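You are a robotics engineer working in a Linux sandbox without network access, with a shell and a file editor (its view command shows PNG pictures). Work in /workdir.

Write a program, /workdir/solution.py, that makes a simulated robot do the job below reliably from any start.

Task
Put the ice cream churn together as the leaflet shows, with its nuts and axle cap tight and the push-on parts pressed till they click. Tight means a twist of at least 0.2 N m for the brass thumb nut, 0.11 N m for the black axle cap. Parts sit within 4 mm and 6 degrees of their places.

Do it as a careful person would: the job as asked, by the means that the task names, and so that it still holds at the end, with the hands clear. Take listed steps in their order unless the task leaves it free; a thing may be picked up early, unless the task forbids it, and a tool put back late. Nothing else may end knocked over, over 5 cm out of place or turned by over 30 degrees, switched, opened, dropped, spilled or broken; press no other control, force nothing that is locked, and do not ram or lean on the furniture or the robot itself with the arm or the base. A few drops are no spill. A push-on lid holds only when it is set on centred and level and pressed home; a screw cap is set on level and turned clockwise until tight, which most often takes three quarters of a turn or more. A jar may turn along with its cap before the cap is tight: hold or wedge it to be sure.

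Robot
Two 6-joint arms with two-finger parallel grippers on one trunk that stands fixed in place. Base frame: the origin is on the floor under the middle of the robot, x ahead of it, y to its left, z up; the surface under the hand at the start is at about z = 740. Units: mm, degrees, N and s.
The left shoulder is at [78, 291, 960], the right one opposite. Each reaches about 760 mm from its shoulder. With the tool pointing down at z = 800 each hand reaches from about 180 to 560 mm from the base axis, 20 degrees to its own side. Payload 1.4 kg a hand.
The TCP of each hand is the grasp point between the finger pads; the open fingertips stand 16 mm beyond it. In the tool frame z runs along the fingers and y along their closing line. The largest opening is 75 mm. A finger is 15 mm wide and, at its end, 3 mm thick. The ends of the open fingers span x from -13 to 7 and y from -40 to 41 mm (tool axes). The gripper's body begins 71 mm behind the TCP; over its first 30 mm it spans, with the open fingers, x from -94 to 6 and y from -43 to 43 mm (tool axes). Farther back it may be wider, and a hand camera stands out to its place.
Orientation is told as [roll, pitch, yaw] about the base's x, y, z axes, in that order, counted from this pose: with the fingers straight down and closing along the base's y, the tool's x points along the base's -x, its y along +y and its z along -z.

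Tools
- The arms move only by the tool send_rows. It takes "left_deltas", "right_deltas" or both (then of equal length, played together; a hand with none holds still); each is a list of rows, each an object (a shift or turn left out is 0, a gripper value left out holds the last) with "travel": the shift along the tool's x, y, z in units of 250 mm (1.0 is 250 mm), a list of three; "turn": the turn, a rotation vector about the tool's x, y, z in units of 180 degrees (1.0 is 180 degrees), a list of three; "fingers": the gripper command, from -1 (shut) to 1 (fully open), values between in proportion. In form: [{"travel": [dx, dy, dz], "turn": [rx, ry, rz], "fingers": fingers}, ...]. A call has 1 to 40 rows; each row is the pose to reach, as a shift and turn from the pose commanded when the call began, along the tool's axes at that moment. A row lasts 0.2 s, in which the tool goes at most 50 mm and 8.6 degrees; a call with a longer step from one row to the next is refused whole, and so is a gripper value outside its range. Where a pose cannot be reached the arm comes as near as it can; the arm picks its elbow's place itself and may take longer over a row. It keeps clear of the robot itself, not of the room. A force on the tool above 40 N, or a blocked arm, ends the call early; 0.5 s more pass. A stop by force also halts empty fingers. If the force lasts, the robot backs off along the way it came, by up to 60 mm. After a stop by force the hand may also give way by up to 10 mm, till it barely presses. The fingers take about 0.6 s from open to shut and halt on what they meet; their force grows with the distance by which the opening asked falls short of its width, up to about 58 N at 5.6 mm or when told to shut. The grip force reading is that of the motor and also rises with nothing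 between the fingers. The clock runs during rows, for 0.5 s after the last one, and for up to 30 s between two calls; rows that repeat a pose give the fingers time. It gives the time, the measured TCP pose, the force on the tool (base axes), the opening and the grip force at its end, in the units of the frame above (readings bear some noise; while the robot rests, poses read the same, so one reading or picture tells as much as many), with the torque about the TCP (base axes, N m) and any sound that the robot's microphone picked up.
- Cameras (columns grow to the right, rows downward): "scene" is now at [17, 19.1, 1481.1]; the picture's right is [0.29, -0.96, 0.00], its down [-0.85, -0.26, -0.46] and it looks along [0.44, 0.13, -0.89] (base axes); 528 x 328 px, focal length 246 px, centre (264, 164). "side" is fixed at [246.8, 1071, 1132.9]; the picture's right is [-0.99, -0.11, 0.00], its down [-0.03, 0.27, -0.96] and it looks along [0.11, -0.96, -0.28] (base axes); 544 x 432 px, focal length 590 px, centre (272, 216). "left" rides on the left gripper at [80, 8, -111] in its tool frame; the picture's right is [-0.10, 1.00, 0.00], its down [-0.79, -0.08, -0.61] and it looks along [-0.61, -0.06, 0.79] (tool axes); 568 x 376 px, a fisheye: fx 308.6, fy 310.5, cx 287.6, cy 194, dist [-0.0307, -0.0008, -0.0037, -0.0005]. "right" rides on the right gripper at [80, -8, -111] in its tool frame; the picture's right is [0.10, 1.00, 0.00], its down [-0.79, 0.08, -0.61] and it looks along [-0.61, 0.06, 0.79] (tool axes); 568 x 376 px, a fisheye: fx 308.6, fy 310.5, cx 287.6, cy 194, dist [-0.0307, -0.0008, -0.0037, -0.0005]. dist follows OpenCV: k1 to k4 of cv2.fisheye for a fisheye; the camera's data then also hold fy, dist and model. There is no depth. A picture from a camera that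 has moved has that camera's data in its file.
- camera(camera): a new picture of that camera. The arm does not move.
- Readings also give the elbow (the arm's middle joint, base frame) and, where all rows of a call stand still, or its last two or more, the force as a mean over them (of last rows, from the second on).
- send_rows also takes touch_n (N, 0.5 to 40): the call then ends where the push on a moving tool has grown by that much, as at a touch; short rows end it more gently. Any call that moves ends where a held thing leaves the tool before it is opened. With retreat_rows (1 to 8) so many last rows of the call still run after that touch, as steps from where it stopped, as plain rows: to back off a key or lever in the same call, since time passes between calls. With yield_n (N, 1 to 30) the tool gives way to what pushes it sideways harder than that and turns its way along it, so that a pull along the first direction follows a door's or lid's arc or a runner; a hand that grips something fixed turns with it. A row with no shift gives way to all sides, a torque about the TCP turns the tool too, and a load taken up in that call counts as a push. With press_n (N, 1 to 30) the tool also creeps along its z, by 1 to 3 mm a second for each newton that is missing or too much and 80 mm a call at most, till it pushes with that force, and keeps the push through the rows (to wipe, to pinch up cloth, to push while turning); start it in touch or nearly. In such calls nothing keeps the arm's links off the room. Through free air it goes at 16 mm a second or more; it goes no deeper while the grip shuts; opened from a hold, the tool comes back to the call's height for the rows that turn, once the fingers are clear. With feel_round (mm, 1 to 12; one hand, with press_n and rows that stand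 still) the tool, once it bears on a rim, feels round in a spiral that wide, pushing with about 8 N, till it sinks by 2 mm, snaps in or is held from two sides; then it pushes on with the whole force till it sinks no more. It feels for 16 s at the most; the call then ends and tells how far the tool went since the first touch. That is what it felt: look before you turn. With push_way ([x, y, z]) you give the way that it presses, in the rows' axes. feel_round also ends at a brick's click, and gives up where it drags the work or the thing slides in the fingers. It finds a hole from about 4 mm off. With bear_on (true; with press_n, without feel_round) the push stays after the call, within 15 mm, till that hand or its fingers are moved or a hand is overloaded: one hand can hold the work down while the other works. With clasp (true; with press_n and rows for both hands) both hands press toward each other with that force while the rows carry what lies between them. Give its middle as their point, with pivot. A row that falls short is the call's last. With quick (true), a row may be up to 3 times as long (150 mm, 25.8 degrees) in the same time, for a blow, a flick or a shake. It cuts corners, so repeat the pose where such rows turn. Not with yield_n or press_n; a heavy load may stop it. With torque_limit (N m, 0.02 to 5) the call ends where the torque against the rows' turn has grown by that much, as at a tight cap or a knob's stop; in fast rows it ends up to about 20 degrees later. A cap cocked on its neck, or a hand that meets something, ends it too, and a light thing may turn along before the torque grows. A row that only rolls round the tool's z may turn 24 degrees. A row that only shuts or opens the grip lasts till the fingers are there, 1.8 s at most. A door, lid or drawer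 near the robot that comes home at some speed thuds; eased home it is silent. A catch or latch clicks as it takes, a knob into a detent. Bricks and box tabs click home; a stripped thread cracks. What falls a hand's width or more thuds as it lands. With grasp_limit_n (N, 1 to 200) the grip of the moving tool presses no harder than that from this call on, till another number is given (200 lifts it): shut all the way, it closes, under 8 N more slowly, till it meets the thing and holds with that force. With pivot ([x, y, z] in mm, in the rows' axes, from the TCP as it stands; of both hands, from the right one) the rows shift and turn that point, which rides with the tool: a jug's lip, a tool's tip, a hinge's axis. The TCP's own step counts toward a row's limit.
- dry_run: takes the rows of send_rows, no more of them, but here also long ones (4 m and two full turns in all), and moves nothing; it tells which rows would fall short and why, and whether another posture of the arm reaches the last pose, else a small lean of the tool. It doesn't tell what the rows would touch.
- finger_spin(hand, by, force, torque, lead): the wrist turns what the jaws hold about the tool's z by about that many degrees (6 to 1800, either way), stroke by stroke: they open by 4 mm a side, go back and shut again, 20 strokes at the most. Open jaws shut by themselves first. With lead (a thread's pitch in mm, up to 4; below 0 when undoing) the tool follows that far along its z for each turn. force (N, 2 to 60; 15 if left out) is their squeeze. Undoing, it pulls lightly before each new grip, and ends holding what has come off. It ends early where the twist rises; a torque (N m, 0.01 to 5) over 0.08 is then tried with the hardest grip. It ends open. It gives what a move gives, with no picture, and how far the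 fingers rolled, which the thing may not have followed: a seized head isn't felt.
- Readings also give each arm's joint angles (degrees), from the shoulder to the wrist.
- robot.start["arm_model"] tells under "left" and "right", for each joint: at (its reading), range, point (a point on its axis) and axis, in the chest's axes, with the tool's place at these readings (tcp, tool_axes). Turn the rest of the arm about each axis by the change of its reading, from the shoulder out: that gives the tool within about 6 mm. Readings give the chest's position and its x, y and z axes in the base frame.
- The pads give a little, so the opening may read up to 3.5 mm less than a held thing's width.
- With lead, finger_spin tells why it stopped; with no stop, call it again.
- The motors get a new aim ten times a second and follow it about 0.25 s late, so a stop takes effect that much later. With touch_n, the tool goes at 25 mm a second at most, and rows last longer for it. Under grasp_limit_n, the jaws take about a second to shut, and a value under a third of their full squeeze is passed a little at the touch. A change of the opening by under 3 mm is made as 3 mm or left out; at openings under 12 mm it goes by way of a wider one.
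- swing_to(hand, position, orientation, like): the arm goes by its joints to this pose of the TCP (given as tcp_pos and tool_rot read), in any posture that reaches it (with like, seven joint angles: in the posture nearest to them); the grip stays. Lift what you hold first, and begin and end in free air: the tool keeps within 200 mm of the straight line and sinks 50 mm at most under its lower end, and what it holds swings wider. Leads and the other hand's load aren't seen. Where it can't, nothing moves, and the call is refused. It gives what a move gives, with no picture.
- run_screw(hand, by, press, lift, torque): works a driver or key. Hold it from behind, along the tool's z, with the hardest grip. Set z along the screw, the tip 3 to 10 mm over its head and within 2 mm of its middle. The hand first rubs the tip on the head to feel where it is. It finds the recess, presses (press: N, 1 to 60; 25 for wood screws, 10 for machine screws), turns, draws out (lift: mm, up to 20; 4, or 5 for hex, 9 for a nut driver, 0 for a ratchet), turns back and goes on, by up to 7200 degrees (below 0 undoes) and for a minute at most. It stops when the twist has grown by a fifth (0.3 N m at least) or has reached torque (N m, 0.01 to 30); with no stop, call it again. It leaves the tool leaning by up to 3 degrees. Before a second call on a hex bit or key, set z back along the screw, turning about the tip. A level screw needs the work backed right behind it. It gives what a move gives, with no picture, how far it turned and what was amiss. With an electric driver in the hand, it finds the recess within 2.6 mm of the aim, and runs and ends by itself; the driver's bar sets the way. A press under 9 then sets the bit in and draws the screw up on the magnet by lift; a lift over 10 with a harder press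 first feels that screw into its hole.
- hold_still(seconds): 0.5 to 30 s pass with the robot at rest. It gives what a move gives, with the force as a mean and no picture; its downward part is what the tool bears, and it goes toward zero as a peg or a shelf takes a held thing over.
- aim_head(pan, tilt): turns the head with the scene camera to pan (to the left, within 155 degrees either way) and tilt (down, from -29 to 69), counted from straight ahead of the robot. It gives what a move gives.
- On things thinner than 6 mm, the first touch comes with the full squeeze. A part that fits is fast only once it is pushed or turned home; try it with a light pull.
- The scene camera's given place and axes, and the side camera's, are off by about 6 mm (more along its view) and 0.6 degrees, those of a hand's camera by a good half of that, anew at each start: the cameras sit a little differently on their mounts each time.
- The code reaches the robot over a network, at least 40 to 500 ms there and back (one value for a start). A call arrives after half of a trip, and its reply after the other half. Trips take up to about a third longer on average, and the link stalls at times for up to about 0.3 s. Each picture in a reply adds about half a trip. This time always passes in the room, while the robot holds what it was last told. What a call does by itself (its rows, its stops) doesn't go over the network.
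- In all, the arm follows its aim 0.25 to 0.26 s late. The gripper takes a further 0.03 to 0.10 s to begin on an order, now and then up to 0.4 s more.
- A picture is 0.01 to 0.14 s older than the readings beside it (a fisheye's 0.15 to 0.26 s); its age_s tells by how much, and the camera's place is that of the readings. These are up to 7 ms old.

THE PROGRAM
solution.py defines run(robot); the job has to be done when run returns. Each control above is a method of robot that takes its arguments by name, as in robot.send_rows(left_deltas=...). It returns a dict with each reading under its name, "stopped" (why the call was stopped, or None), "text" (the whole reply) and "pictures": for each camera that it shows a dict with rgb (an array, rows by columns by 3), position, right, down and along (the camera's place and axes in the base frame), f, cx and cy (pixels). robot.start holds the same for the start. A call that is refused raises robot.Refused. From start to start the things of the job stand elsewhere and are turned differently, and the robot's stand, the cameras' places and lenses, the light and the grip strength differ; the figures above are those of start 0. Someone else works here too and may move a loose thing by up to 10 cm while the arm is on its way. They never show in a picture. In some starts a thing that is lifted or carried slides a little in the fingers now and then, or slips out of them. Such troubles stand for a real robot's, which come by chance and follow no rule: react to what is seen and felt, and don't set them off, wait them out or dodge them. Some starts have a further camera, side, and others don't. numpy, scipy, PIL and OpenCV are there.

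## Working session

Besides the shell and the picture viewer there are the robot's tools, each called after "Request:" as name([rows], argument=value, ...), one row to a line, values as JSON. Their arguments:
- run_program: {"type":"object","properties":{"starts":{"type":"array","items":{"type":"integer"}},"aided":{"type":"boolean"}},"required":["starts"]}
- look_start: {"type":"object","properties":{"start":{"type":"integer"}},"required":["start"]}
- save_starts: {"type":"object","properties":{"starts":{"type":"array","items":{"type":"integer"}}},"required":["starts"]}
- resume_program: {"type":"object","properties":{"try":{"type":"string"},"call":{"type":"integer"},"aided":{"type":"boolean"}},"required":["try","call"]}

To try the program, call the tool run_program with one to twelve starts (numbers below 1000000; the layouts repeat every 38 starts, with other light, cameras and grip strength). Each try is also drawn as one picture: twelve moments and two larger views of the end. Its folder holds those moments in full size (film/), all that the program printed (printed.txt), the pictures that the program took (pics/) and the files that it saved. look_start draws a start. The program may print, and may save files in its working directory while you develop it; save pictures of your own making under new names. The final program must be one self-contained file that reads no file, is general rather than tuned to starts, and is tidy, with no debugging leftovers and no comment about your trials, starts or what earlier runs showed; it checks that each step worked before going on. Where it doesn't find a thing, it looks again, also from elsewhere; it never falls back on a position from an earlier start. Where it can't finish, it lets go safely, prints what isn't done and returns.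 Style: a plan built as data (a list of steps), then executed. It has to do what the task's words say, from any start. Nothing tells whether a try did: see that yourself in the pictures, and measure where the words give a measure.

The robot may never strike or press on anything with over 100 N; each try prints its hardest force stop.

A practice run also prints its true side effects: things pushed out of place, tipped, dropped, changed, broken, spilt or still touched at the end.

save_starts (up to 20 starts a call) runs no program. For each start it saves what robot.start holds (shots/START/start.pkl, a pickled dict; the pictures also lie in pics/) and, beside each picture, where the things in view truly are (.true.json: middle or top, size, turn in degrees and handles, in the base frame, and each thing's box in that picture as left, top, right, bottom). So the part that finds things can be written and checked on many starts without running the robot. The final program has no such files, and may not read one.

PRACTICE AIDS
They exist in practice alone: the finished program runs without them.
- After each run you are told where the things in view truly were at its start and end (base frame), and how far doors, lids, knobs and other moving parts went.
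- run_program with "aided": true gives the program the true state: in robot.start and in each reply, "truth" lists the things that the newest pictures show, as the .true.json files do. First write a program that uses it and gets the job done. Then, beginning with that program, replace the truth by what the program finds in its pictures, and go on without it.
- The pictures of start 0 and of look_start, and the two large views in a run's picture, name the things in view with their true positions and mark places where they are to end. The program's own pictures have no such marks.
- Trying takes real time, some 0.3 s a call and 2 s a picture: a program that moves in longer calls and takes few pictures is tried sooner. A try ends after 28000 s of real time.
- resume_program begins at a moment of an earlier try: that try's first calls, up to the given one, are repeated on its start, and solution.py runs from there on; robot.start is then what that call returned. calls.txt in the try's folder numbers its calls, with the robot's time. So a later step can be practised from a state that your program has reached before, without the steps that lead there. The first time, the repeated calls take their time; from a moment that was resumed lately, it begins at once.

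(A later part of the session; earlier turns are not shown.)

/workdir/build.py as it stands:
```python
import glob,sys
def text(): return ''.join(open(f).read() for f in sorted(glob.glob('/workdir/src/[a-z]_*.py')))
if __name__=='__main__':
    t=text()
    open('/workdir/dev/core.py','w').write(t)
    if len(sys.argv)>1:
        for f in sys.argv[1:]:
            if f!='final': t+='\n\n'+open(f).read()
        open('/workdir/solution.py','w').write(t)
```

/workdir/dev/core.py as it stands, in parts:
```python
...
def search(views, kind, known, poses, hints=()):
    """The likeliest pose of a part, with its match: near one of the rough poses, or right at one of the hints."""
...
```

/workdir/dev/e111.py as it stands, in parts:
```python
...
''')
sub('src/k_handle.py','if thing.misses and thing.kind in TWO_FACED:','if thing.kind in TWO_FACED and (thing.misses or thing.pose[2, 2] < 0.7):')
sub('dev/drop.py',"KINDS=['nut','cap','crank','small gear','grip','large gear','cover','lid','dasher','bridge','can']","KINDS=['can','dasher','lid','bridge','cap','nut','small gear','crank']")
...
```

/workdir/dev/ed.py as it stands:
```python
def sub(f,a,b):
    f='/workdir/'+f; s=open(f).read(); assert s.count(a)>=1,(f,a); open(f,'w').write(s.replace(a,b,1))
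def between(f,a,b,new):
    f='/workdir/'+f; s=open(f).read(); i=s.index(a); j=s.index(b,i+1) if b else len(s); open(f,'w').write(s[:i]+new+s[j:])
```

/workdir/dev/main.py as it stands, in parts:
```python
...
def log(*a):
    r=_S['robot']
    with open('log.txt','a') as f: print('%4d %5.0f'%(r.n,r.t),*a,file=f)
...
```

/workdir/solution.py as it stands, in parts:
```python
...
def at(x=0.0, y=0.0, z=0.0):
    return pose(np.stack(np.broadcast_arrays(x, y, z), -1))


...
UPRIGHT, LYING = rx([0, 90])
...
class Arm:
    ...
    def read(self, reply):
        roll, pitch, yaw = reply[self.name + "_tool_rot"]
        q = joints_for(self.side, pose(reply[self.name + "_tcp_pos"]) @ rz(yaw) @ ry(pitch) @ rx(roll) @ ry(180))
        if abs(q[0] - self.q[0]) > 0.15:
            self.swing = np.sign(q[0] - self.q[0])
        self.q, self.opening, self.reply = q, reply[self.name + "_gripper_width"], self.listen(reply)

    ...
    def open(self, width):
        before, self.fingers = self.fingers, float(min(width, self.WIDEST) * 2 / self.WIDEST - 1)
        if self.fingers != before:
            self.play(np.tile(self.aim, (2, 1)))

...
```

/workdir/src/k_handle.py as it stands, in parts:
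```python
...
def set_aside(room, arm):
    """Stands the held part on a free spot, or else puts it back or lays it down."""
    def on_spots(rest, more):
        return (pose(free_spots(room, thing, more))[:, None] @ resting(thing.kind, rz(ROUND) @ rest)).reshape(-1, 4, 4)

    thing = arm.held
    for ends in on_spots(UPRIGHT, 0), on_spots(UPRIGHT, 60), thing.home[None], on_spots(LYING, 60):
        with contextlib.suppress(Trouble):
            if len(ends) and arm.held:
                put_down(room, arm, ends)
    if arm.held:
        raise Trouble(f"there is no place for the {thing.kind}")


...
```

```bash
cd /workdir/dev && cat > e112.py <<'EOF'
from ed import *
sub('src/k_handle.py','''    """Stands the held part on a free spot, or else puts it back or lays it down."""''','''    """Stands the held part on a free spot, or else puts it back, lets it go just over a spot or lays it down."""''')
sub('src/k_handle.py','''    for ends in on_spots(UPRIGHT, 0), on_spots(UPRIGHT, 60), thing.home[None], on_spots(LYING, 60):
''','''    upright = on_spots(UPRIGHT, 60)
    for ends in on_spots(UPRIGHT, 0), upright, thing.home[None], at(z=10) @ upright, on_spots(LYING, 60):
''')
EOF
python3 e112.py && cd .. && python3 build.py final && awk 'length>120{print FILENAME":"FNR}' src/*.py; python3 -c "import ast;ast.parse(open('/workdir/solution.py').read())"; tail -20 solution.py; python3 -m pyflakes solution.py 2>&1 | head
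```

```text
        except MISHAPS as trouble:
            print(f"{step.part}: {trouble}")
            part.misses += 1
    raise Trouble(f"the {step.part} could not be fitted")


def run(robot):
    room, left = Room(robot), list(PLAN)
    try:
        survey(room)
        while left:
            persist(room, left[0])
            left.pop(0)
        print("The churn is put together.")
    except MISHAPS as trouble:
        print(f"Stopped: {trouble}. Not done: {', '.join(step.part for step in left)}.")
        with contextlib.suppress(*MISHAPS):
            free_hands(room)
    with contextlib.suppress(*MISHAPS):
        room.make_way()
python3.13: No module named pyflakes
```

Request:
run_program(starts=[212,213,214,215,216,217,218,219,220,221,222,223], aided=false)

```text
start 212: the program ran to its end; ended at 1996 s after 1019 calls; force stops 0; side effects: none; picture: runs/048_start212/film.png
truly, at the start (base frame, mm): wooden churn pail middle [488.0, 21.0, 815.0], turned 19.0 degrees; cream can middle [692.0, 381.0, 790.0], turned -27.0 degrees; white dasher middle [510.0, 208.0, 817.0], turned -90.0 degrees; can lid middle [412.0, 267.0, 759.0], turned -90.0 degrees; green gear bridge middle [320.0, 267.0, 780.0], turned -90.0 degrees; large yellow gear middle [343.0, -316.0, 762.0], turned -96.0 degrees; brass thumb nut middle [345.0, -232.0, 755.0], turned -84.0 degrees; brass thumb nut middle [310.0, -175.0, 750.0], turned 117.0 degrees; small orange gear middle [503.0, -373.0, 753.0], turned 30.0 degrees; clear gear cover middle [433.0, -324.0, 757.0], turned -84.0 degrees; green crank middle [502.0, -239.0, 760.0], turned 6.0 degrees; black axle cap middle [508.0, -313.0, 756.0], turned 164.0 degrees; red crank grip middle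 [668.0, -163.0, 751.0], turned 1.0 degrees; grey can board middle [420.0, 267.0, 747.0], turned -90.0 degrees; blue gear board middle [452.0, -291.0, 745.0], turned -84.0 degrees
truly, at the end (base frame, mm): wooden churn pail middle [393.0, 6.0, 815.0], turned 16.0 degrees; cream can middle [393.0, 7.0, 800.0], turned -113.0 degrees; white dasher middle [392.0, 6.0, 823.0], turned -133.0 degrees; can lid middle [392.0, 6.0, 855.0], turned -168.0 degrees; green gear bridge middle [392.0, 7.0, 895.0], turned 16.0 degrees; large yellow gear middle [427.0, 17.0, 896.0], turned -126.0 degrees; brass thumb nut middle [480.0, 31.0, 885.0], turned -132.0 degrees; brass thumb nut middle [307.0, -19.0, 885.0], turned 85.0 degrees; small orange gear middle [392.0, 6.0, 887.0], turned 67.0 degrees; clear gear cover middle [413.0, 13.0, 888.0], turned 16.0 degrees; green crank middle [434.0, -11.0, 910.0], turned 15.0 degrees; black axle cap middle [427.0, 17.0, 919.0], turned -119.0 degrees; red crank grip middle [443.0, -42.0, 927.0], turned -39.0 degrees; grey can board middle [420.0, 267.0, 747.0], turned -90.0 degrees; blue gear board middle [452.0, -291.0, 745.0], turned -84.0 degrees
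The churn is put together.

start 213: the program ran to its end; ended at 2162 s after 1030 calls; force stops 0; side effects: none; picture: runs/048_start213/film.png
truly, at the start (base frame, mm): wooden churn pail middle [575.0, 65.0, 815.0], turned 38.0 degrees; cream can middle [561.0, 449.0, 798.0], turned -93.0 degrees; white dasher middle [567.0, 342.0, 817.0], turned 118.0 degrees; can lid middle [460.0, 393.0, 759.0], turned -93.0 degrees; green gear bridge middle [369.0, 488.0, 778.0], turned 92.0 degrees; large yellow gear middle [479.0, -167.0, 762.0], turned -95.0 degrees; brass thumb nut middle [382.0, -153.0, 755.0], turned -110.0 degrees; brass thumb nut middle [418.0, -99.0, 750.0], turned 124.0 degrees; small orange gear middle [380.0, -272.0, 753.0], turned -68.0 degrees; clear gear cover middle [473.0, -266.0, 757.0], turned -95.0 degrees; green crank middle [557.0, -196.0, 760.0], turned -5.0 degrees; black axle cap middle [398.0, -317.0, 756.0], turned -179.0 degrees; red crank grip middle [608.0, -285.0, 760.0], turned -137.0 degrees; grey can board middle [468.0, 393.0, 747.0], turned -93.0 degrees; blue gear board middle [498.0, -237.0, 745.0], turned -95.0 degrees
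truly, at the end (base frame, mm): wooden churn pail middle [383.0, 55.0, 815.0], turned 35.0 degrees; cream can middle [383.0, 56.0, 800.0], turned -142.0 degrees; white dasher middle [382.0, 55.0, 823.0], turned 95.0 degrees; can lid middle [381.0, 56.0, 855.0], turned -165.0 degrees; green gear bridge middle [382.0, 55.0, 895.0], turned -145.0 degrees; large yellow gear middle [353.0, 34.0, 896.0], turned -56.0 degrees; brass thumb nut middle [457.0, 107.0, 885.0], turned -47.0 degrees; brass thumb nut middle [310.0, 3.0, 885.0], turned -48.0 degrees; small orange gear middle [382.0, 55.0, 887.0], turned 145.0 degrees; clear gear cover middle [364.0, 42.0, 888.0], turned -145.0 degrees; green crank middle [335.0, 57.0, 910.0], turned -142.0 degrees; black axle cap middle [353.0, 34.0, 919.0], turned 64.0 degrees; red crank grip middle [315.0, 83.0, 927.0], turned 10.0 degrees; grey can board middle [468.0, 393.0, 747.0], turned -93.0 degrees
can: the left arm was stopped: stopped in row 7 (left hand): the held thing left the tool; the commanded pose is now the measured one
The churn is put together.

start 214: the program ran to its end; ended at 2001 s after 1065 calls; force stops 0; side effects: none; picture: runs/048_start214/film.png
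truly, at the start (base frame, mm): wooden churn pail middle [426.0, 99.0, 815.0], turned 123.0 degrees; cream can middle [643.0, 409.0, 790.0], turned -104.0 degrees; white dasher middle [540.0, 381.0, 817.0], turned -93.0 degrees; can lid middle [445.0, 446.0, 759.0], turned -93.0 degrees; green gear bridge middle [354.0, 452.0, 780.0], turned -93.0 degrees; large yellow gear middle [324.0, -103.0, 762.0], turned 62.0 degrees; brass thumb nut middle [269.0, -127.0, 755.0], turned 4.0 degrees; brass thumb nut middle [277.0, -168.0, 755.0], turned 12.0 degrees; small orange gear middle [328.0, -276.0, 753.0], turned -123.0 degrees; clear gear cover middle [393.0, -221.0, 757.0], turned -86.0 degrees; green crank middle [453.0, -111.0, 760.0], turned -174.0 degrees; black axle cap middle [479.0, -276.0, 756.0], turned -34.0 degrees; red crank grip middle [530.0, -228.0, 760.0], turned 170.0 degrees; blue gear board middle [412.0, -188.0, 745.0], turned -86.0 degrees; grey can board middle [453.0, 446.0, 747.0], turned -93.0 degrees
truly, at the end (base frame, mm): wooden churn pail middle [317.0, 58.0, 815.0], turned 121.0 degrees; cream can middle [316.0, 59.0, 800.0], turned 138.0 degrees; white dasher middle [316.0, 59.0, 823.0], turned -149.0 degrees; can lid middle [315.0, 59.0, 855.0], turned -110.0 degrees; green gear bridge middle [317.0, 59.0, 895.0], turned 121.0 degrees; large yellow gear middle [299.0, 90.0, 896.0], turned -86.0 degrees; brass thumb nut middle [363.0, -20.0, 885.0], turned -143.0 degrees; brass thumb nut middle [271.0, 135.0, 885.0], turned 93.0 degrees; small orange gear middle [316.0, 59.0, 887.0], turned -176.0 degrees; clear gear cover middle [306.0, 78.0, 888.0], turned 121.0 degrees; green crank middle [323.0, 105.0, 910.0], turned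 122.0 degrees; black axle cap middle [299.0, 90.0, 919.0], turned 59.0 degrees; red crank grip middle [351.0, 122.0, 927.0], turned 104.0 degrees; grey can board middle [453.0, 446.0, 747.0], turned -93.0 degrees; blue gear board middle [412.0, -188.0, 745.0], turned -86.0 degrees
dasher: the dasher has moved
The churn is put together.

start 215: the program ran to its end; ended at 2428 s after 1213 calls; force stops 0; side effects: none; picture: runs/048_start215/film.png
truly, at the start (base frame, mm): wooden churn pail middle [477.0, 178.0, 815.0], turned -53.0 degrees; cream can middle [567.0, 515.0, 798.0], turned -106.0 degrees; white dasher middle [534.0, 400.0, 817.0], turned -106.0 degrees; can lid middle [456.0, 484.0, 759.0], turned -106.0 degrees; green gear bridge middle [355.0, 481.0, 780.0], turned -103.0 degrees; large yellow gear middle [435.0, -43.0, 762.0], turned -113.0 degrees; brass thumb nut middle [502.0, -173.0, 755.0], turned -175.0 degrees; brass thumb nut middle [338.0, -143.0, 755.0], turned -107.0 degrees; small orange gear middle [385.0, -237.0, 753.0], turned 25.0 degrees; clear gear cover middle [438.0, -160.0, 757.0], turned -85.0 degrees; green crank middle [508.0, -76.0, 760.0], turned 5.0 degrees; black axle cap middle [506.0, -226.0, 756.0], turned -137.0 degrees; red crank grip middle [571.0, -38.0, 760.0], turned 110.0 degrees; grey can board middle [464.0, 482.0, 747.0], turned -106.0 degrees; blue gear board middle [457.0, -127.0, 745.0], turned -85.0 degrees
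truly, at the end (base frame, mm): wooden churn pail middle [325.0, 77.0, 815.0], turned -56.0 degrees; cream can middle [325.0, 78.0, 800.0], turned -120.0 degrees; white dasher middle [325.0, 78.0, 823.0], turned -176.0 degrees; can lid middle [324.0, 78.0, 855.0], turned -94.0 degrees; green gear bridge middle [324.0, 78.0, 895.0], turned 124.0 degrees; large yellow gear middle [304.0, 108.0, 896.0], turned -88.0 degrees; brass thumb nut middle [274.0, 152.0, 885.0], turned -137.0 degrees; brass thumb nut middle [376.0, 3.0, 885.0], turned -147.0 degrees; small orange gear middle [325.0, 78.0, 887.0], turned 45.0 degrees; clear gear cover middle [312.0, 96.0, 888.0], turned 124.0 degrees; green crank middle [328.0, 124.0, 910.0], turned 123.0 degrees; black axle cap middle [304.0, 108.0, 919.0], turned -163.0 degrees; red crank grip middle [355.0, 141.0, 927.0], turned 96.0 degrees; grey can board middle [464.0, 482.0, 747.0], turned -106.0 degrees
lid: the lid has moved
lid: the left arm was stopped: stopped in row 4 (left hand): the held thing left the tool; the commanded pose is now the measured one
grip: the fingers did not get to the grip
The churn is put together.

start 216: the program ran to its end; ended at 2081 s after 997 calls; force stops 0; side effects: none; picture: runs/048_start216/film.png
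truly, at the start (base frame, mm): wooden churn pail middle [403.0, 125.0, 815.0], turned -141.0 degrees; cream can middle [518.0, 500.0, 798.0], turned -84.0 degrees; white dasher middle [552.0, 376.0, 817.0], turned 39.0 degrees; can lid middle [427.0, 431.0, 759.0], turned -84.0 degrees; green gear bridge middle [293.0, 403.0, 777.0], turned -95.0 degrees; large yellow gear middle [353.0, -95.0, 762.0], turned -86.0 degrees; brass thumb nut middle [278.0, -99.0, 755.0], turned -86.0 degrees; brass thumb nut middle [257.0, -146.0, 755.0], turned 170.0 degrees; small orange gear middle [275.0, -210.0, 753.0], turned -128.0 degrees; clear gear cover middle [368.0, -191.0, 757.0], turned 90.0 degrees; green crank middle [435.0, -112.0, 760.0], turned 4.0 degrees; black axle cap middle [450.0, -248.0, 756.0], turned 169.0 degrees; red crank grip middle [604.0, -46.0, 751.0], turned 64.0 degrees; blue gear board middle [383.0, -162.0, 745.0], turned -86.0 degrees; grey can board middle [435.0, 431.0, 747.0], turned -84.0 degrees
truly, at the end (base frame, mm): wooden churn pail middle [326.0, 76.0, 815.0], turned -142.0 degrees; cream can middle [325.0, 76.0, 800.0], turned -152.0 degrees; white dasher middle [324.0, 76.0, 823.0], turned 82.0 degrees; can lid middle [324.0, 76.0, 855.0], turned -176.0 degrees; green gear bridge middle [325.0, 77.0, 895.0], turned 38.0 degrees; large yellow gear middle [353.0, 98.0, 896.0], turned -130.0 degrees; brass thumb nut middle [397.0, 131.0, 885.0], turned 65.0 degrees; brass thumb nut middle [255.0, 21.0, 885.0], turned 62.0 degrees; small orange gear middle [324.0, 76.0, 887.0], turned 16.0 degrees; clear gear cover middle [342.0, 90.0, 888.0], turned 37.0 degrees; green crank middle [370.0, 75.0, 910.0], turned 37.0 degrees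; black axle cap middle [353.0, 99.0, 919.0], turned -83.0 degrees; red crank grip middle [390.0, 50.0, 927.0], turned 50.0 degrees; grey can board middle [435.0, 431.0, 747.0], turned -84.0 degrees; blue gear board middle [383.0, -162.0, 745.0], turned -86.0 degrees
grip: the grip has moved
The churn is put together.

start 217: the program ran to its end; ended at 2015 s after 1041 calls; force stops 0; side effects: none; picture: runs/048_start217/film.png
truly, at the start (base frame, mm): wooden churn pail middle [561.0, -55.0, 815.0], turned -168.0 degrees; cream can middle [567.0, 337.0, 798.0], turned -92.0 degrees; white dasher middle [756.0, 241.0, 809.0], turned 66.0 degrees; can lid middle [466.0, 281.0, 759.0], turned -92.0 degrees; green gear bridge middle [374.0, 284.0, 780.0], turned -92.0 degrees; large yellow gear middle [419.0, -203.0, 762.0], turned -155.0 degrees; brass thumb nut middle [330.0, -249.0, 747.0], turned 158.0 degrees; brass thumb nut middle [584.0, -454.0, 750.0], turned 99.0 degrees; small orange gear middle [369.0, -393.0, 753.0], turned -40.0 degrees; clear gear cover middle [463.0, -336.0, 757.0], turned -98.0 degrees; green crank middle [551.0, -271.0, 760.0], turned -8.0 degrees; black axle cap middle [454.0, -407.0, 756.0], turned 177.0 degrees; red crank grip middle [610.0, -298.0, 760.0], turned -172.0 degrees; grey can board middle [474.0, 281.0, 747.0], turned -92.0 degrees; blue gear board middle [490.0, -309.0, 745.0], turned -98.0 degrees
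truly, at the end (base frame, mm): wooden churn pail middle [412.0, -37.0, 815.0], turned 175.0 degrees; cream can middle [413.0, -37.0, 800.0], turned -149.0 degrees; white dasher middle [413.0, -36.0, 823.0], turned 85.0 degrees; can lid middle [412.0, -37.0, 855.0], turned 77.0 degrees; green gear bridge middle [413.0, -38.0, 895.0], turned 175.0 degrees; large yellow gear middle [377.0, -34.0, 896.0], turned -127.0 degrees; brass thumb nut middle [502.0, -45.0, 885.0], turned 84.0 degrees; brass thumb nut middle [322.0, -29.0, 885.0], turned 128.0 degrees; small orange gear middle [413.0, -36.0, 887.0], turned -21.0 degrees; clear gear cover middle [391.0, -36.0, 888.0], turned 175.0 degrees; green crank middle [380.0, -6.0, 910.0], turned 174.0 degrees; black axle cap middle [377.0, -35.0, 919.0], turned 65.0 degrees; red crank grip middle [383.0, 26.0, 927.0], turned 55.0 degrees; grey can board middle [474.0, 281.0, 747.0], turned -92.0 degrees; blue gear board middle [490.0, -309.0, 745.0], turned -98.0 degrees
nut: the fingers did not get to the nut
The churn is put together.

start 218: the program ran to its end; ended at 2057 s after 980 calls; force stops 0; side effects: none; picture: runs/048_start218/film.png
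truly, at the start (base frame, mm): wooden churn pail middle [459.0, 252.0, 815.0], turned -121.0 degrees; cream can middle [650.0, 469.0, 790.0], turned -144.0 degrees; white dasher middle [486.0, 478.0, 817.0], turned -88.0 degrees; can lid middle [386.0, 534.0, 759.0], turned -88.0 degrees; green gear bridge middle [447.0, 652.0, 776.0], turned 11.0 degrees; large yellow gear middle [338.0, -12.0, 762.0], turned -84.0 degrees; brass thumb nut middle [237.0, 43.0, 747.0], turned -98.0 degrees; brass thumb nut middle [244.0, -77.0, 755.0], turned -176.0 degrees; small orange gear middle [260.0, -133.0, 753.0], turned -149.0 degrees; clear gear cover middle [352.0, -110.0, 757.0], turned -84.0 degrees; green crank middle [430.0, -13.0, 760.0], turned -73.0 degrees; black axle cap middle [416.0, -78.0, 756.0], turned -120.0 degrees; red crank grip middle [588.0, 14.0, 751.0], turned 148.0 degrees; grey can board middle [394.0, 535.0, 747.0], turned -88.0 degrees; blue gear board middle [370.0, -77.0, 745.0], turned -84.0 degrees
truly, at the end (base frame, mm): wooden churn pail middle [356.0, 155.0, 815.0], turned -124.0 degrees; cream can middle [355.0, 155.0, 800.0], turned -125.0 degrees; white dasher middle [354.0, 155.0, 823.0], turned -45.0 degrees; can lid middle [354.0, 155.0, 855.0], turned -165.0 degrees; green gear bridge middle [355.0, 155.0, 895.0], turned 56.0 degrees; large yellow gear middle [375.0, 184.0, 896.0], turned -111.0 degrees; brass thumb nut middle [406.0, 230.0, 885.0], turned 42.0 degrees; brass thumb nut middle [306.0, 80.0, 885.0], turned -167.0 degrees; small orange gear middle [354.0, 155.0, 887.0], turned -111.0 degrees; clear gear cover middle [367.0, 173.0, 888.0], turned 56.0 degrees; green crank middle [399.0, 169.0, 910.0], turned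 58.0 degrees; black axle cap middle [375.0, 185.0, 919.0], turned 109.0 degrees; red crank grip middle [426.0, 152.0, 927.0], turned 68.0 degrees; grey can board middle [394.0, 535.0, 747.0], turned -88.0 degrees
The churn is put together.

start 219: the program ran to its end; ended at 1962 s after 933 calls; force stops 0; side effects: none; picture: runs/048_start219/film.png
truly, at the start (base frame, mm): wooden churn pail middle [401.0, 6.0, 815.0], turned 128.0 degrees; cream can middle [488.0, 393.0, 798.0], turned -74.0 degrees; white dasher middle [522.0, 278.0, 817.0], turned -74.0 degrees; can lid middle [411.0, 308.0, 759.0], turned -74.0 degrees; green gear bridge middle [258.0, 271.0, 773.0], turned 115.0 degrees; large yellow gear middle [356.0, -224.0, 762.0], turned -92.0 degrees; brass thumb nut middle [255.0, -281.0, 755.0], turned -50.0 degrees; brass thumb nut middle [513.0, -399.0, 755.0], turned 68.0 degrees; small orange gear middle [276.0, -354.0, 753.0], turned -92.0 degrees; clear gear cover middle [356.0, -323.0, 757.0], turned -92.0 degrees; green crank middle [435.0, -248.0, 760.0], turned -2.0 degrees; black axle cap middle [444.0, -398.0, 756.0], turned -7.0 degrees; red crank grip middle [588.0, -237.0, 751.0], turned -90.0 degrees; blue gear board middle [379.0, -293.0, 745.0], turned -92.0 degrees; grey can board middle [419.0, 310.0, 747.0], turned -74.0 degrees
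truly, at the end (base frame, mm): wooden churn pail middle [401.0, 6.0, 815.0], turned 128.0 degrees; cream can middle [400.0, 6.0, 800.0], turned -134.0 degrees; white dasher middle [399.0, 7.0, 823.0], turned -111.0 degrees; can lid middle [399.0, 7.0, 855.0], turned 178.0 degrees; green gear bridge middle [401.0, 8.0, 895.0], turned 128.0 degrees; large yellow gear middle [379.0, 36.0, 896.0], turned -24.0 degrees; brass thumb nut middle [346.0, 77.0, 885.0], turned 63.0 degrees; brass thumb nut middle [456.0, -65.0, 885.0], turned 55.0 degrees; small orange gear middle [399.0, 7.0, 887.0], turned -137.0 degrees; clear gear cover middle [388.0, 25.0, 888.0], turned 128.0 degrees; green crank middle [402.0, 53.0, 910.0], turned 127.0 degrees; black axle cap middle [379.0, 36.0, 919.0], turned 136.0 degrees; red crank grip middle [428.0, 73.0, 927.0], turned 129.0 degrees; blue gear board middle [379.0, -293.0, 745.0], turned -92.0 degrees; grey can board middle [419.0, 310.0, 747.0], turned -74.0 degrees
The churn is put together.

start 220: the program ran to its end; ended at 2514 s after 1274 calls; force stops 0; side effects: none; picture: runs/048_start220/film.png
truly, at the start (base frame, mm): wooden churn pail middle [495.0, 209.0, 815.0], turned -91.0 degrees; cream can middle [476.0, 590.0, 798.0], turned -93.0 degrees; white dasher middle [534.0, 393.0, 809.0], turned 94.0 degrees; can lid middle [375.0, 536.0, 759.0], turned -93.0 degrees; green gear bridge middle [283.0, 541.0, 780.0], turned -93.0 degrees; large yellow gear middle [357.0, -8.0, 762.0], turned -80.0 degrees; brass thumb nut middle [241.0, -146.0, 750.0], turned 94.0 degrees; brass thumb nut middle [363.0, 57.0, 750.0], turned 78.0 degrees; small orange gear middle [256.0, -52.0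, 753.0], turned -94.0 degrees; clear gear cover middle [319.0, -149.0, 757.0], turned 110.0 degrees; green crank middle [439.0, -15.0, 760.0], turned 10.0 degrees; black axle cap middle [294.0, -24.0, 756.0], turned -89.0 degrees; red crank grip middle [504.0, 102.0, 752.0], turned 76.0 degrees; blue gear board middle [393.0, -71.0, 745.0], turned -80.0 degrees; grey can board middle [383.0, 535.0, 747.0], turned -93.0 degrees; churn leaflet middle [731.0, 360.0, 873.0], turned -101.0 degrees
truly, at the end (base frame, mm): wooden churn pail middle [303.0, 167.0, 815.0], turned -110.0 degrees; cream can middle [304.0, 167.0, 800.0], turned 102.0 degrees; white dasher middle [303.0, 168.0, 823.0], turned 145.0 degrees; can lid middle [303.0, 168.0, 855.0], turned -153.0 degrees; green gear bridge middle [302.0, 167.0, 895.0], turned 70.0 degrees; large yellow gear middle [314.0, 201.0, 896.0], turned 21.0 degrees; brass thumb nut middle [334.0, 252.0, 885.0], turned 144.0 degrees; brass thumb nut middle [273.0, 83.0, 885.0], turned 18.0 degrees; small orange gear middle [303.0, 168.0, 887.0], turned -26.0 degrees; clear gear cover middle [310.0, 188.0, 888.0], turned 71.0 degrees; green crank middle [342.0, 191.0, 910.0], turned 69.0 degrees; black axle cap middle [315.0, 201.0, 919.0], turned -42.0 degrees; red crank grip middle [371.0, 179.0, 927.0], turned -63.0 degrees; grey can board middle [383.0, 535.0, 747.0], turned -93.0 degrees
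cap: the fingers missed the cap
The churn is put together.

start 221: the program ran to its end; ended at 2752 s after 1272 calls; force stops 0; side effects: none; picture: runs/048_start221/film.png
truly, at the start (base frame, mm): wooden churn pail middle [540.0, 35.0, 815.0], turned 38.0 degrees; cream can middle [567.0, 429.0, 798.0], turned -84.0 degrees; white dasher middle [607.0, 287.0, 817.0], turned -41.0 degrees; can lid middle [476.0, 359.0, 759.0], turned -84.0 degrees; green gear bridge middle [385.0, 349.0, 780.0], turned -84.0 degrees; large yellow gear middle [396.0, -198.0, 762.0], turned -25.0 degrees; brass thumb nut middle [336.0, -294.0, 750.0], turned 169.0 degrees; brass thumb nut middle [489.0, -198.0, 755.0], turned -44.0 degrees; small orange gear middle [396.0, -333.0, 753.0], turned -93.0 degrees; clear gear cover middle [475.0, -302.0, 757.0], turned -93.0 degrees; green crank middle [556.0, -229.0, 760.0], turned -3.0 degrees; black axle cap middle [538.0, -361.0, 756.0], turned -27.0 degrees; red crank grip middle [701.0, -146.0, 751.0], turned -99.0 degrees; grey can board middle [484.0, 360.0, 747.0], turned -84.0 degrees; blue gear board middle [499.0, -273.0, 745.0], turned -93.0 degrees
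truly, at the end (base frame, mm): wooden churn pail middle [349.0, 56.0, 815.0], turned 19.0 degrees; cream can middle [348.0, 56.0, 800.0], turned -161.0 degrees; white dasher middle [347.0, 55.0, 823.0], turned -117.0 degrees; can lid middle [347.0, 56.0, 855.0], turned 130.0 degrees; green gear bridge middle [349.0, 54.0, 895.0], turned -161.0 degrees; large yellow gear middle [315.0, 43.0, 896.0], turned 179.0 degrees; brass thumb nut middle [264.0, 27.0, 885.0], turned -81.0 degrees; brass thumb nut middle [435.0, 84.0, 885.0], turned -5.0 degrees; small orange gear middle [347.0, 55.0, 887.0], turned 134.0 degrees; clear gear cover middle [328.0, 47.0, 888.0], turned -162.0 degrees; green crank middle [309.0, 71.0, 910.0], turned -170.0 degrees; black axle cap middle [315.0, 43.0, 919.0], turned 16.0 degrees; red crank grip middle [304.0, 103.0, 927.0], turned 135.0 degrees; grey can board middle [484.0, 360.0, 747.0], turned -84.0 degrees; blue gear board middle [499.0, -273.0, 745.0], turned -93.0 degrees
grip: the right arm was stopped: out of reach
grip: something came along with the grip
grip: something came along with the grip
grip: something came along with the grip
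grip: something came along with the grip
grip: something came along with the grip
Stopped: the grip could not be fitted. Not done: grip.

start 222: the program ran to its end; ended at 2200 s after 1023 calls; force stops 0; side effects: none; picture: runs/048_start222/film.png
truly, at the start (base frame, mm): wooden churn pail middle [437.0, 184.0, 815.0], turned -69.0 degrees; cream can middle [562.0, 537.0, 798.0], turned -82.0 degrees; white dasher middle [579.0, 418.0, 817.0], turned -82.0 degrees; can lid middle [473.0, 464.0, 759.0], turned -82.0 degrees; green gear bridge middle [363.0, 530.0, 779.0], turned 95.0 degrees; large yellow gear middle [492.0, -159.0, 762.0], turned -170.0 degrees; brass thumb nut middle [493.0, -219.0, 755.0], turned -9.0 degrees; brass thumb nut middle [291.0, -48.0, 755.0], turned -123.0 degrees; small orange gear middle [344.0, -246.0, 753.0], turned -137.0 degrees; clear gear cover middle [418.0, -159.0, 757.0], turned -77.0 degrees; green crank middle [475.0, -66.0, 760.0], turned 13.0 degrees; black axle cap middle [309.0, -93.0, 756.0], turned 137.0 degrees; red crank grip middle [644.0, -36.0, 751.0], turned 35.0 degrees; grey can board middle [481.0, 465.0, 747.0], turned -82.0 degrees; blue gear board middle [433.0, -124.0, 745.0], turned -77.0 degrees
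truly, at the end (base frame, mm): wooden churn pail middle [334.0, 100.0, 815.0], turned -118.0 degrees; cream can middle [333.0, 101.0, 800.0], turned -113.0 degrees; white dasher middle [333.0, 101.0, 823.0], turned -117.0 degrees; can lid middle [333.0, 102.0, 855.0], turned -135.0 degrees; green gear bridge middle [333.0, 100.0, 895.0], turned -118.0 degrees; large yellow gear middle [316.0, 68.0, 896.0], turned -144.0 degrees; brass thumb nut middle [376.0, 180.0, 885.0], turned 84.0 degrees; brass thumb nut middle [293.0, 21.0, 885.0], turned -140.0 degrees; small orange gear middle [333.0, 101.0, 887.0], turned 106.0 degrees; clear gear cover middle [323.0, 80.0, 888.0], turned -118.0 degrees; green crank middle [290.0, 81.0, 910.0], turned -117.0 degrees; black axle cap middle [316.0, 68.0, 919.0], turned -131.0 degrees; red crank grip middle [262.0, 95.0, 927.0], turned 116.0 degrees; grey can board middle [481.0, 465.0, 747.0], turned -82.0 degrees
small gear: the fingers did not get to the small gear
The churn is put together.

start 223: the program ran to its end; ended at 1859 s after 977 calls; force stops 0; side effects: none; picture: runs/048_start223/film.png
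truly, at the start (base frame, mm): wooden churn pail middle [462.0, 107.0, 815.0], turned 12.0 degrees; cream can middle [528.0, 527.0, 798.0], turned -83.0 degrees; white dasher middle [543.0, 408.0, 817.0], turned -83.0 degrees; can lid middle [438.0, 455.0, 759.0], turned -83.0 degrees; green gear bridge middle [294.0, 369.0, 774.0], turned 114.0 degrees; large yellow gear middle [420.0, -107.0, 762.0], turned -90.0 degrees; brass thumb nut middle [364.0, -73.0, 755.0], turned -142.0 degrees; brass thumb nut middle [344.0, -305.0, 750.0], turned -134.0 degrees; small orange gear middle [317.0, -183.0, 753.0], turned -79.0 degrees; clear gear cover middle [428.0, -233.0, 757.0], turned 173.0 degrees; green crank middle [500.0, -129.0, 760.0], turned 0.0 degrees; black axle cap middle [500.0, -235.0, 756.0], turned -90.0 degrees; red crank grip middle [560.0, -262.0, 760.0], turned 52.0 degrees; blue gear board middle [445.0, -175.0, 745.0], turned -90.0 degrees; grey can board middle [446.0, 456.0, 747.0], turned -83.0 degrees
truly, at the end (base frame, mm): wooden churn pail middle [342.0, 79.0, 815.0], turned 22.0 degrees; cream can middle [342.0, 78.0, 800.0], turned -109.0 degrees; white dasher middle [343.0, 78.0, 823.0], turned -128.0 degrees; can lid middle [342.0, 78.0, 855.0], turned -145.0 degrees; green gear bridge middle [341.0, 79.0, 895.0], turned 22.0 degrees; large yellow gear middle [375.0, 92.0, 896.0], turned -68.0 degrees; brass thumb nut middle [425.0, 113.0, 885.0], turned -56.0 degrees; brass thumb nut middle [259.0, 45.0, 885.0], turned 101.0 degrees; small orange gear middle [343.0, 78.0, 887.0], turned -125.0 degrees; clear gear cover middle [362.0, 87.0, 888.0], turned 22.0 degrees; green crank middle [385.0, 65.0, 910.0], turned 21.0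 degrees; black axle cap middle [375.0, 92.0, 919.0], turned -72.0 degrees; red crank grip middle [396.0, 35.0, 927.0], turned -66.0 degrees; grey can board middle [446.0, 456.0, 747.0], turned -83.0 degrees; blue gear board middle [445.0, -175.0, 745.0], turned -90.0 degrees
The churn is put together.
```

```bash
cd /workdir/runs/048_start221 && ls; grep -n -i -E "out of reach|snap|click" calls.txt | cut -c1-260 | tail -12; wc -l calls.txt
```

```text
calls.txt
film
film.png
pics
printed.txt
solution.py
1272 calls.txt
```

View /workdir/runs/048_start221/film.png

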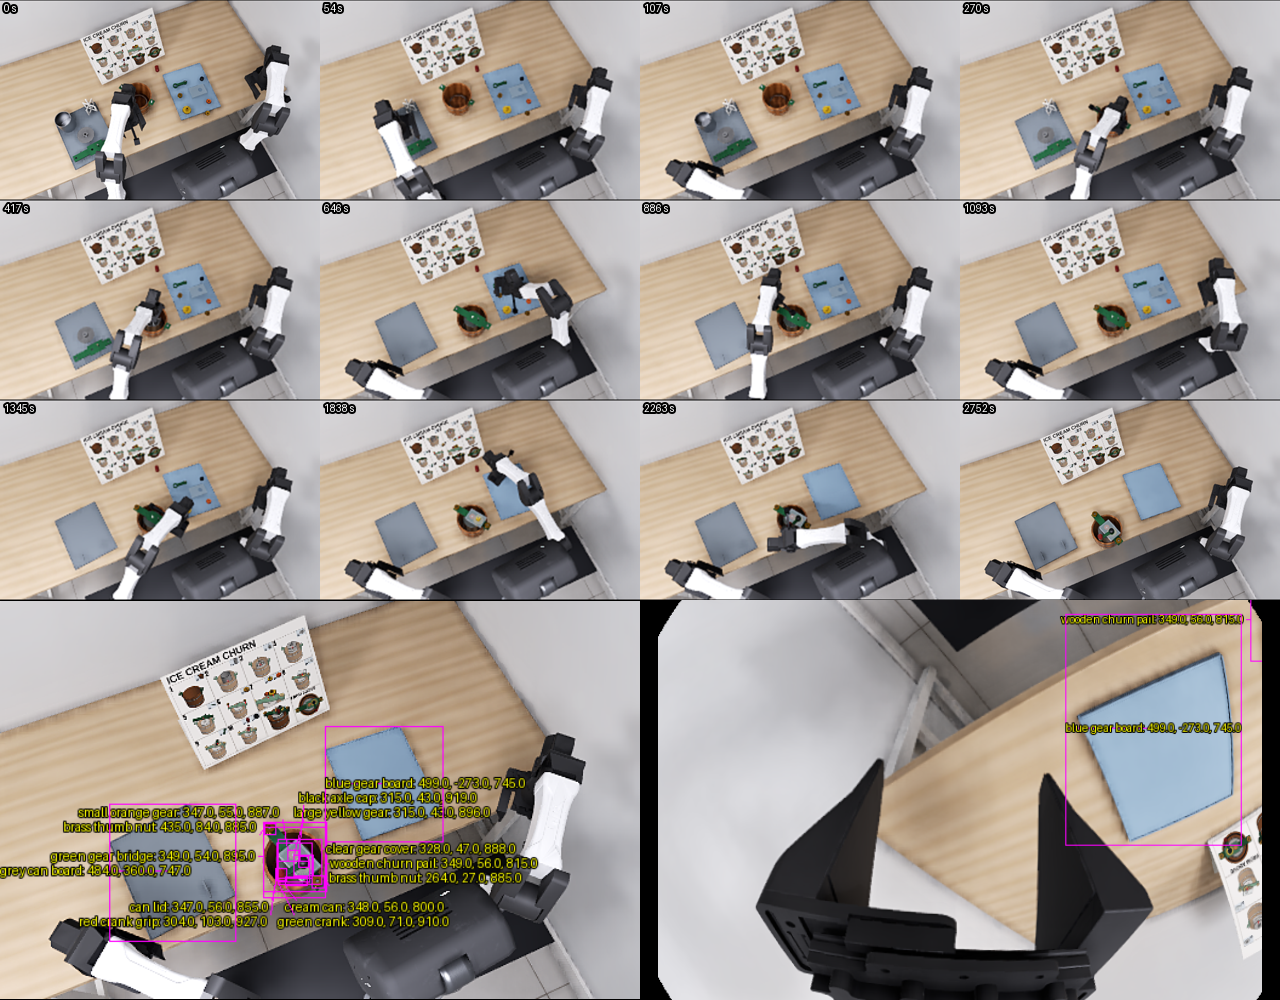

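```bash
cd /workdir/runs/048_start221 && grep -n swing calls.txt | cut -c1-200; n=$(grep -n swing calls.txt | head -1 | cut -d: -f1); sed -n "$((n-32)),$((n+12))p" calls.txt | cut -c1-200
```

```text
1122:1122 2417.6 s swing_to
1123:1123 2418.9 s swing_to
1090 2350.7 s camera
1091 2352.8 s send_rows
1092 2354.7 s send_rows
1093 2357.8 s send_rows
1094 2360.5 s send_rows
1095 2362.4 s send_rows
1096 2363.6 s send_rows
1097 2365.0 s send_rows
1098 2367.9 s send_rows
1099 2370.0 s send_rows
1100 2370.4 s camera
1101 2372.8 s send_rows
1102 2374.6 s send_rows
1103 2377.3 s send_rows
1104 2380.3 s send_rows
1105 2383.0 s send_rows
1106 2385.3 s send_rows
1107 2387.8 s send_rows
1108 2391.1 s send_rows
1109 2393.2 s send_rows
1110 2393.7 s camera
1111 2396.2 s send_rows
1112 2398.3 s send_rows
1113 2400.4 s send_rows
1114 2402.5 s send_rows
1115 2404.7 s send_rows
1116 2406.8 s send_rows
1117 2408.8 s send_rows
1118 2410.9 s send_rows
1119 2413.0 s send_rows
1120 2415.2 s send_rows
1121 2416.4 s send_rows
1122 2417.6 s swing_to
1123 2418.9 s swing_to
1124 2422.1 s send_rows
1125 2424.7 s send_rows
1126 2429.1 s send_rows
1127 2430.8 s send_rows
1128 2432.4 s send_rows
1129 2434.9 s send_rows
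1130 2436.4 s send_rows
1131 2437.9 s send_rows
1132 2439.4 s send_rows
1133 2441.1 s send_rows
1134 2445.2 s send_rows
```

```bash
cd /workdir && cat dev/r1.py dev/r2.py; cat dev/main.py; wc dev/hooks.py
```

```text
RESUME='/workdir/runs/040_start201/s230.pkl'; LIMIT=800
def FIX(room,robot):
    for a in room.arms: a.rebase(robot.start)
    p=room.arms[0].held; p.misses=1; p.home=at(343.4,366.2,780.6)@rz(100)@pose(-p.shape.centre)
RESUME='/workdir/runs/040_start207/s867.pkl'; LIMIT=2400
def FIX(room,robot):
    for a in room.arms: a.rebase(robot.start); a.fingers=a.opening*2/75-1
    a=room.arms[1]; p=a.held; a.held=p.holder=None; p.step=PLAN[10]; p.pose=PLAN[10].seats(room)[0]@at(z=4); p.hints=[p.pose]; p.mounted=True
    try: Screwing(room,p,PLAN[10]).run()
    except Trouble as t: print(t); p.misses=1
import traceback
_S={}
def log(*a):
    r=_S['robot']
    with open('log.txt','a') as f: print('%4d %5.0f'%(r.n,r.t),*a,file=f)
def tr(kind,near=None):
    w={'can':'cream can','lid':'can lid','large gear':'yellow gear','small gear':'orange gear','crank':'green crank'}.get(kind,kind)
    L=[t for t in _S['robot'].truth or [] if t['name'].endswith(w)]
    if near is not None: L=sorted(L,key=lambda t:norm(np.array(t['centre'])-near))[:1]
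    return ' '.join('T(%d %d %d y%d t%d)'%(*t['centre'],t['yaw'],t['tilt']) for t in L)
def world(th): return th.holder.tool@th.pose if th.holder else th.pose
def desc(th):
    p=world(th); m=apply(p,th.shape.centre)
    return '%s (%.1f %.1f %.1f y%.0f t%.1f m%.2f) %s'%(th.kind,*m,heading(axis(p,0)),angle(axis(p),UP),th.match,tr(th.kind,m))
def odd(r): return [l for l in r['text'].split('\n') if not l.startswith(('left_','right_','time','chest','left joints','right joints','head','camera','picture'))]
class Spy:
    def __init__(s,robot): s.r=robot; s.n=0; s.start=robot.start; s.Refused=robot.Refused; s.truth=robot.start.get('truth'); s.t=0
    def __getattr__(s,k):
        f=getattr(s.r,k)
        def g(**kw):
            r=f(**kw); s.n+=1; s.t=r.get('time',s.t)
            if r.get('truth'): s.truth=r['truth']
            o=[l for l in odd(r) if k!='camera' or 'heard' in l]
            if o: log('      said',str(o)[:200])
            return r
        return g
def wrap_(owner,name,before=None,after=None):
    f=getattr(owner,name) if owner else _G[name]
    def g(*a,**k):
        if before: before(*a,**k)
        r=f(*a,**k)
        if after: after(r,*a,**k)
        return r
    setattr(owner,name,g) if owner else _G.__setitem__(name,g)
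def _gr(g): return 'none' if not g.arm else '%s cost %.1f hold %s tilt %.0f'%(g.arm.name,g.cost,g.hold.point,angle(axis(g.tool),-UP))
def _save(name,room):
    room.calls=_S['robot'].n
    with open('s%d.pkl'%room.calls,'wb') as f: _P(f).dump(room)
    log('==',name,'cpu %.0f'%time.process_time())
wrap_(None,'survey',None,lambda r,room:[log('  ',desc(t)) for t in room.things])
wrap_(None,'carry_out',lambda room,step,part:_save('%d %s'%(PLAN.index(step),step.part),room))
wrap_(None,'recover',lambda room:log(' recover'))
wrap_(None,'plan_move',None,lambda g,room,th,seats,*a:log(' plan',_gr(g),'direct' if g.ends is seats else g.arm and 'relay %s'%origin(g.ends[0])))
wrap_(None,'inspect',None,lambda r,room,arm,th,*a:log(' inspect',desc(th)))
wrap_(None,'inspect_churn',None,lambda r,room,arm:log(' churn %.2f'%_S['lock'],*[desc(t) for t in room.churn if t.kind=='pail' or t is _S.get('part')]))
wrap_(None,'take_hold',None,lambda r,room,th,g,v:log(' hold',desc(th),'lock %.2f'%_S['lock'],'off',apply(inv(g.arm.tool)@th.pose@g.tool,PAD)-PAD,g.arm.opening))
wrap_(None,'pick',None,lambda r,room,th,g,v:log(' picked',untwist(inv(g.tool@pose(PAD))@inv(inv(g.tool))@th.pose@g.tool@pose(PAD)).round(1),'far %.1f m %.2f'%(th.farther,th.match)))
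wrap_(None,'release',lambda room,arm:log(' release',arm.held and desc(arm.held)))
wrap_(None,'better_pail_place',None,lambda r,room:r is None or log(' drag to',origin(r),heading(axis(r,0)).round()))
def _f0(room,th,v): _S['p']=th.pose
def _f1(r,room,th,v):
    d=untwist(inv(_S['p']@th.frame)@th.pose@th.frame)
    if norm(d[:3])>.5 or norm(d[3:])>1.5: log('    follow',d.round(1),'m %.2f'%th.match)
wrap_(None,'follow',_f0,_f1)
def _run0(s): _S['part']=s.part; _save('fit '+s.part.kind,s.room)
wrap_(Fitting,'run',_run0)
wrap_(Fitting,'approach',None,lambda r,s,p:log(' approach',desc(s.part),'drift',untwist(inv(s.arm.calibration.tool(s.arm.q,s.arm.swing))@s.arm.tool).round(1),'q',s.arm.q.round()))
wrap_(Fitting,'entries',lambda s,g:_S.update(gate=s.place(g)))
wrap_(Fitting,'poke',None,lambda r,s,p,*a:log('  poke aim',untwist(inv(_S['gate'])@p)[[0,1,5]].round(1),'got',s.offset(_S['gate']).round(1),'tilt %.1f m %.2f/%.2f'%(angle(axis(world(s.part)),UP),s.part.match,_S['lock']),tr(s.part.kind,origin(p))))
wrap_(Fitting,'lower',None,lambda r,s,p,h:log('  lower',h,s.offset(p).round(1)))
wrap_(Arm,'bear',None,lambda r,s,f:f!=2.5 and log('   bear',f,origin(world(s.held)).round(1),s.reply[s.name+'_contact_force'],s.opening))
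def _st0(s): _S['k']=len(s.twists)
wrap_(Screwing,'stroke',_st0,lambda r,s:log('  stroke',s.part.turned,r,s.arm.opening,' '.join('%d'%(100*t) for t in s.twists[_S['k']:]),tr(s.part.kind,origin(s.seat)),tr('pail')))
wrap_(Screwing,'run',lambda s:log(' screw',s.arm.name,len(s.tools),angle(axis(s.tools[0]),-UP).round()))
wrap_(None,'search',None,lambda r,c,k,*a:log('   search',k,'%.2f'%r.match,r.middle.round(),round(angle(axis(r.pose),UP))))
wrap_(None,'lock_on',None,lambda r,*a:_S.update(lock=r))
wrap_(None,'survey_again',lambda room,T:log(' survey again'),lambda r,room,T:[log('  ',t in r,desc(t)) for t in T])
wrap_(Fitting,'straighten',lambda s,g:log(' straighten',tr('crank')),lambda r,s,g:log(' straightened',desc(s.part)))
wrap_(None,'calibrate_by_details',None,lambda r,arms,v:_S.update(arms=arms))
wrap_(None,'survey',None,lambda r,room:[log('   cal',a.calibration.errors.round(1)) for a in room.arms])
def _cap(*a):
    if _S['robot'].t>LIMIT or _S.get('troubles',0)>MAXT: raise SystemExit('dev limit')
wrap_(Arm,'look',_cap)
LIMIT,MAXT=3600,12
def _ti(s,*a):
    Exception.__init__(s,*a); _S['troubles']=_S.get('troubles',0)+1; log('!! trouble',*a,[f.name for f in traceback.extract_stack()[-9:-1] if f.name!='g'])
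Trouble.__init__=_ti
MISHAPS=(Trouble,)
_run=run
def run(robot):
    robot=_S['robot']=Spy(robot)
    if RESUME:
        path=RESUME
        def Room_(robot):
            room=restore(path,robot)
            for a in room.arms: a.read(robot.start)
            for t in room.things: t.__dict__.setdefault('home',t.pose)
            if 'FIX' in _G: FIX(room,robot)
            return room
        _G['survey']=lambda room:None; room=Room_(robot); keep=Room
        class Fake:
            def __new__(c,robot): _G['Room']=keep; return room
        _G['Room']=Fake; del PLAN[:len(room.churn)-1]
    try: _run(robot)
    except BaseException: log(traceback.format_exc()); print(traceback.format_exc()[-60:])
    log('END cpu %.0f'%time.process_time())
RESUME=None
  58  188 2899 dev/hooks.py
```

```bash
cd /workdir && cp solution.py final_048.py && cp -r src src_old6 && cat > solution.py <<'EOF'
import dev_only_missing_guard if False else None
EOF
cat > solution.py <<'EOF'
def run(robot):
    print(robot.start["text"])
    robot.camera(camera="right")
    raise SystemExit("probe")
EOF
```

```text
(no output)
```

Request:
resume_program(try="048_start221", call=1121, aided=true)

```text
start 221: the program crashed; ended at 2417 s after 1 calls; force stops 0; side effects: churn grip is still touched; churn grip does not stay where it was left; picture: runs/049_start221/film.png
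truly, at the start (base frame, mm): wooden churn pail middle [540.0, 35.0, 815.0], turned 38.0 degrees; cream can middle [567.0, 429.0, 798.0], turned -84.0 degrees; white dasher middle [607.0, 287.0, 817.0], turned -41.0 degrees; can lid middle [476.0, 359.0, 759.0], turned -84.0 degrees; green gear bridge middle [385.0, 349.0, 780.0], turned -84.0 degrees; large yellow gear middle [396.0, -198.0, 762.0], turned -25.0 degrees; brass thumb nut middle [336.0, -294.0, 750.0], turned 169.0 degrees; brass thumb nut middle [489.0, -198.0, 755.0], turned -44.0 degrees; small orange gear middle [396.0, -333.0, 753.0], turned -93.0 degrees; clear gear cover middle [475.0, -302.0, 757.0], turned -93.0 degrees; green crank middle [556.0, -229.0, 760.0], turned -3.0 degrees; black axle cap middle [538.0, -361.0, 756.0], turned -27.0 degrees; red crank grip middle [701.0, -146.0, 751.0], turned -99.0 degrees; grey can board middle [484.0, 360.0, 747.0], turned -84.0 degrees; blue gear board middle [499.0, -273.0, 745.0], turned -93.0 degrees
truly, at the end (base frame, mm): wooden churn pail middle [391.0, 10.0, 815.0], turned 35.0 degrees; cream can middle [390.0, 10.0, 800.0], turned -144.0 degrees; white dasher middle [389.0, 9.0, 823.0], turned -100.0 degrees; can lid middle [389.0, 10.0, 855.0], turned 147.0 degrees; green gear bridge middle [391.0, 9.0, 895.0], turned -145.0 degrees; large yellow gear middle [362.0, -12.0, 897.0], turned -162.0 degrees; brass thumb nut middle [318.0, -42.0, 885.0], turned -65.0 degrees; brass thumb nut middle [465.0, 62.0, 885.0], turned 11.0 degrees; small orange gear middle [389.0, 9.0, 887.0], turned 151.0 degrees; clear gear cover middle [373.0, -4.0, 888.0], turned -145.0 degrees; green crank middle [348.0, 14.0, 910.0], turned -151.0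 degrees; black axle cap middle [362.0, -12.0, 919.0], turned 32.0 degrees; red crank grip middle [335.0, 42.0, 930.0], turned 136.0 degrees; grey can board middle [484.0, 360.0, 747.0], turned -84.0 degrees; blue gear board middle [499.0, -273.0, 745.0], turned -93.0 degrees
time: 2416.4
left_tcp_pos: [185.7, 425.6, 1010.4]
left_tool_rot: [0.1, -5.0, 44.9]
left_contact_force: [1.6, 0.5, 1.6]
left_moment: [0.04, 0.01, 0.04]
left_gripper_width: 74.5
left_finger_force: 0.0
left_joint angles: [-44.9, -15.1, 0.0, 110.0, 80.1, 90.1, 0.0]
left_elbow: [25.9, 266.1, 1214.9]
right_tcp_pos: [329.1, 33.1, 921.1]
right_tool_rot: [6.2, 26.9, 162.5]
right_contact_force: [-1.2, -0.4, 31.9]
right_moment: [0.07, -0.24, -0.03]
right_gripper_width: 22.3
right_finger_force: 45.9
right_joint angles: [66.7, 36.3, 0.0, 78.9, 68.7, 117.3, -93.4]
right_elbow: [129.9, -138.1, 1173.0]
right hand out of reach, approached as far as the arm can: row 2 (row 2: the arm would meet the robot's body; short by 4.0 mm and 1.0 degrees)
right joints allow a turn about the tool's z of: [0.0, -20.0]
chest position: [-0.1, -0.0, 959.9]
chest axes: [[1.0, 0.0, 0.0004], [0.0, 1.0, 0.0], [-0.0004, 0.0, 1.0]]
probe
```

```bash
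cd /workdir && cp final_048.py solution.py && cat > dev/t80.py <<'EOF'
import glob,re,collections
R=collections.defaultdict(list)
for f in sorted(glob.glob('/workdir/runs/0[34]*/log.txt')):
    run=f.split('/')[3]
    if int(run[:3])<33 or int(run[:3]) in (46,47): continue
    part=None; last=None; n34=0
    for l in open(f):
        m=re.search(r'== fit (.*) cpu',l)
        if m: part=m.group(1); last=None; n34=0
        m=re.search(r'bear (\d+) .*\[(.*)\] ',l)
        if m: 
            last=(int(m.group(1)),m.group(2).split(',')[-1].strip()); n34+=last[0]==34
        if ' release' in l and last and part in('small gear','cover','crank','grip'):
            R[part].append((last[0],n34,run)); last=None
for k,v in R.items():
    print(k,sorted(collections.Counter(a for a,b,c in v).items()),[(c,b) for a,b,c in v if b])
EOF
python3 dev/t80.py; ls runs/049_start221/pics
```

```text
small gear [(4, 4), (7, 31), (10, 25), (13, 10)] []
cover [(10, 7), (13, 42), (16, 19)] [('034_start1', 1), ('034_start24', 1), ('037_start73', 1)]
crank [(10, 21), (13, 37), (16, 9)] []
grip [(7, 7), (10, 25), (13, 21), (16, 5), (19, 3), (22, 2), (34, 1)] [('034_start15', 1)]
1192_right.json
1192_right.png
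```

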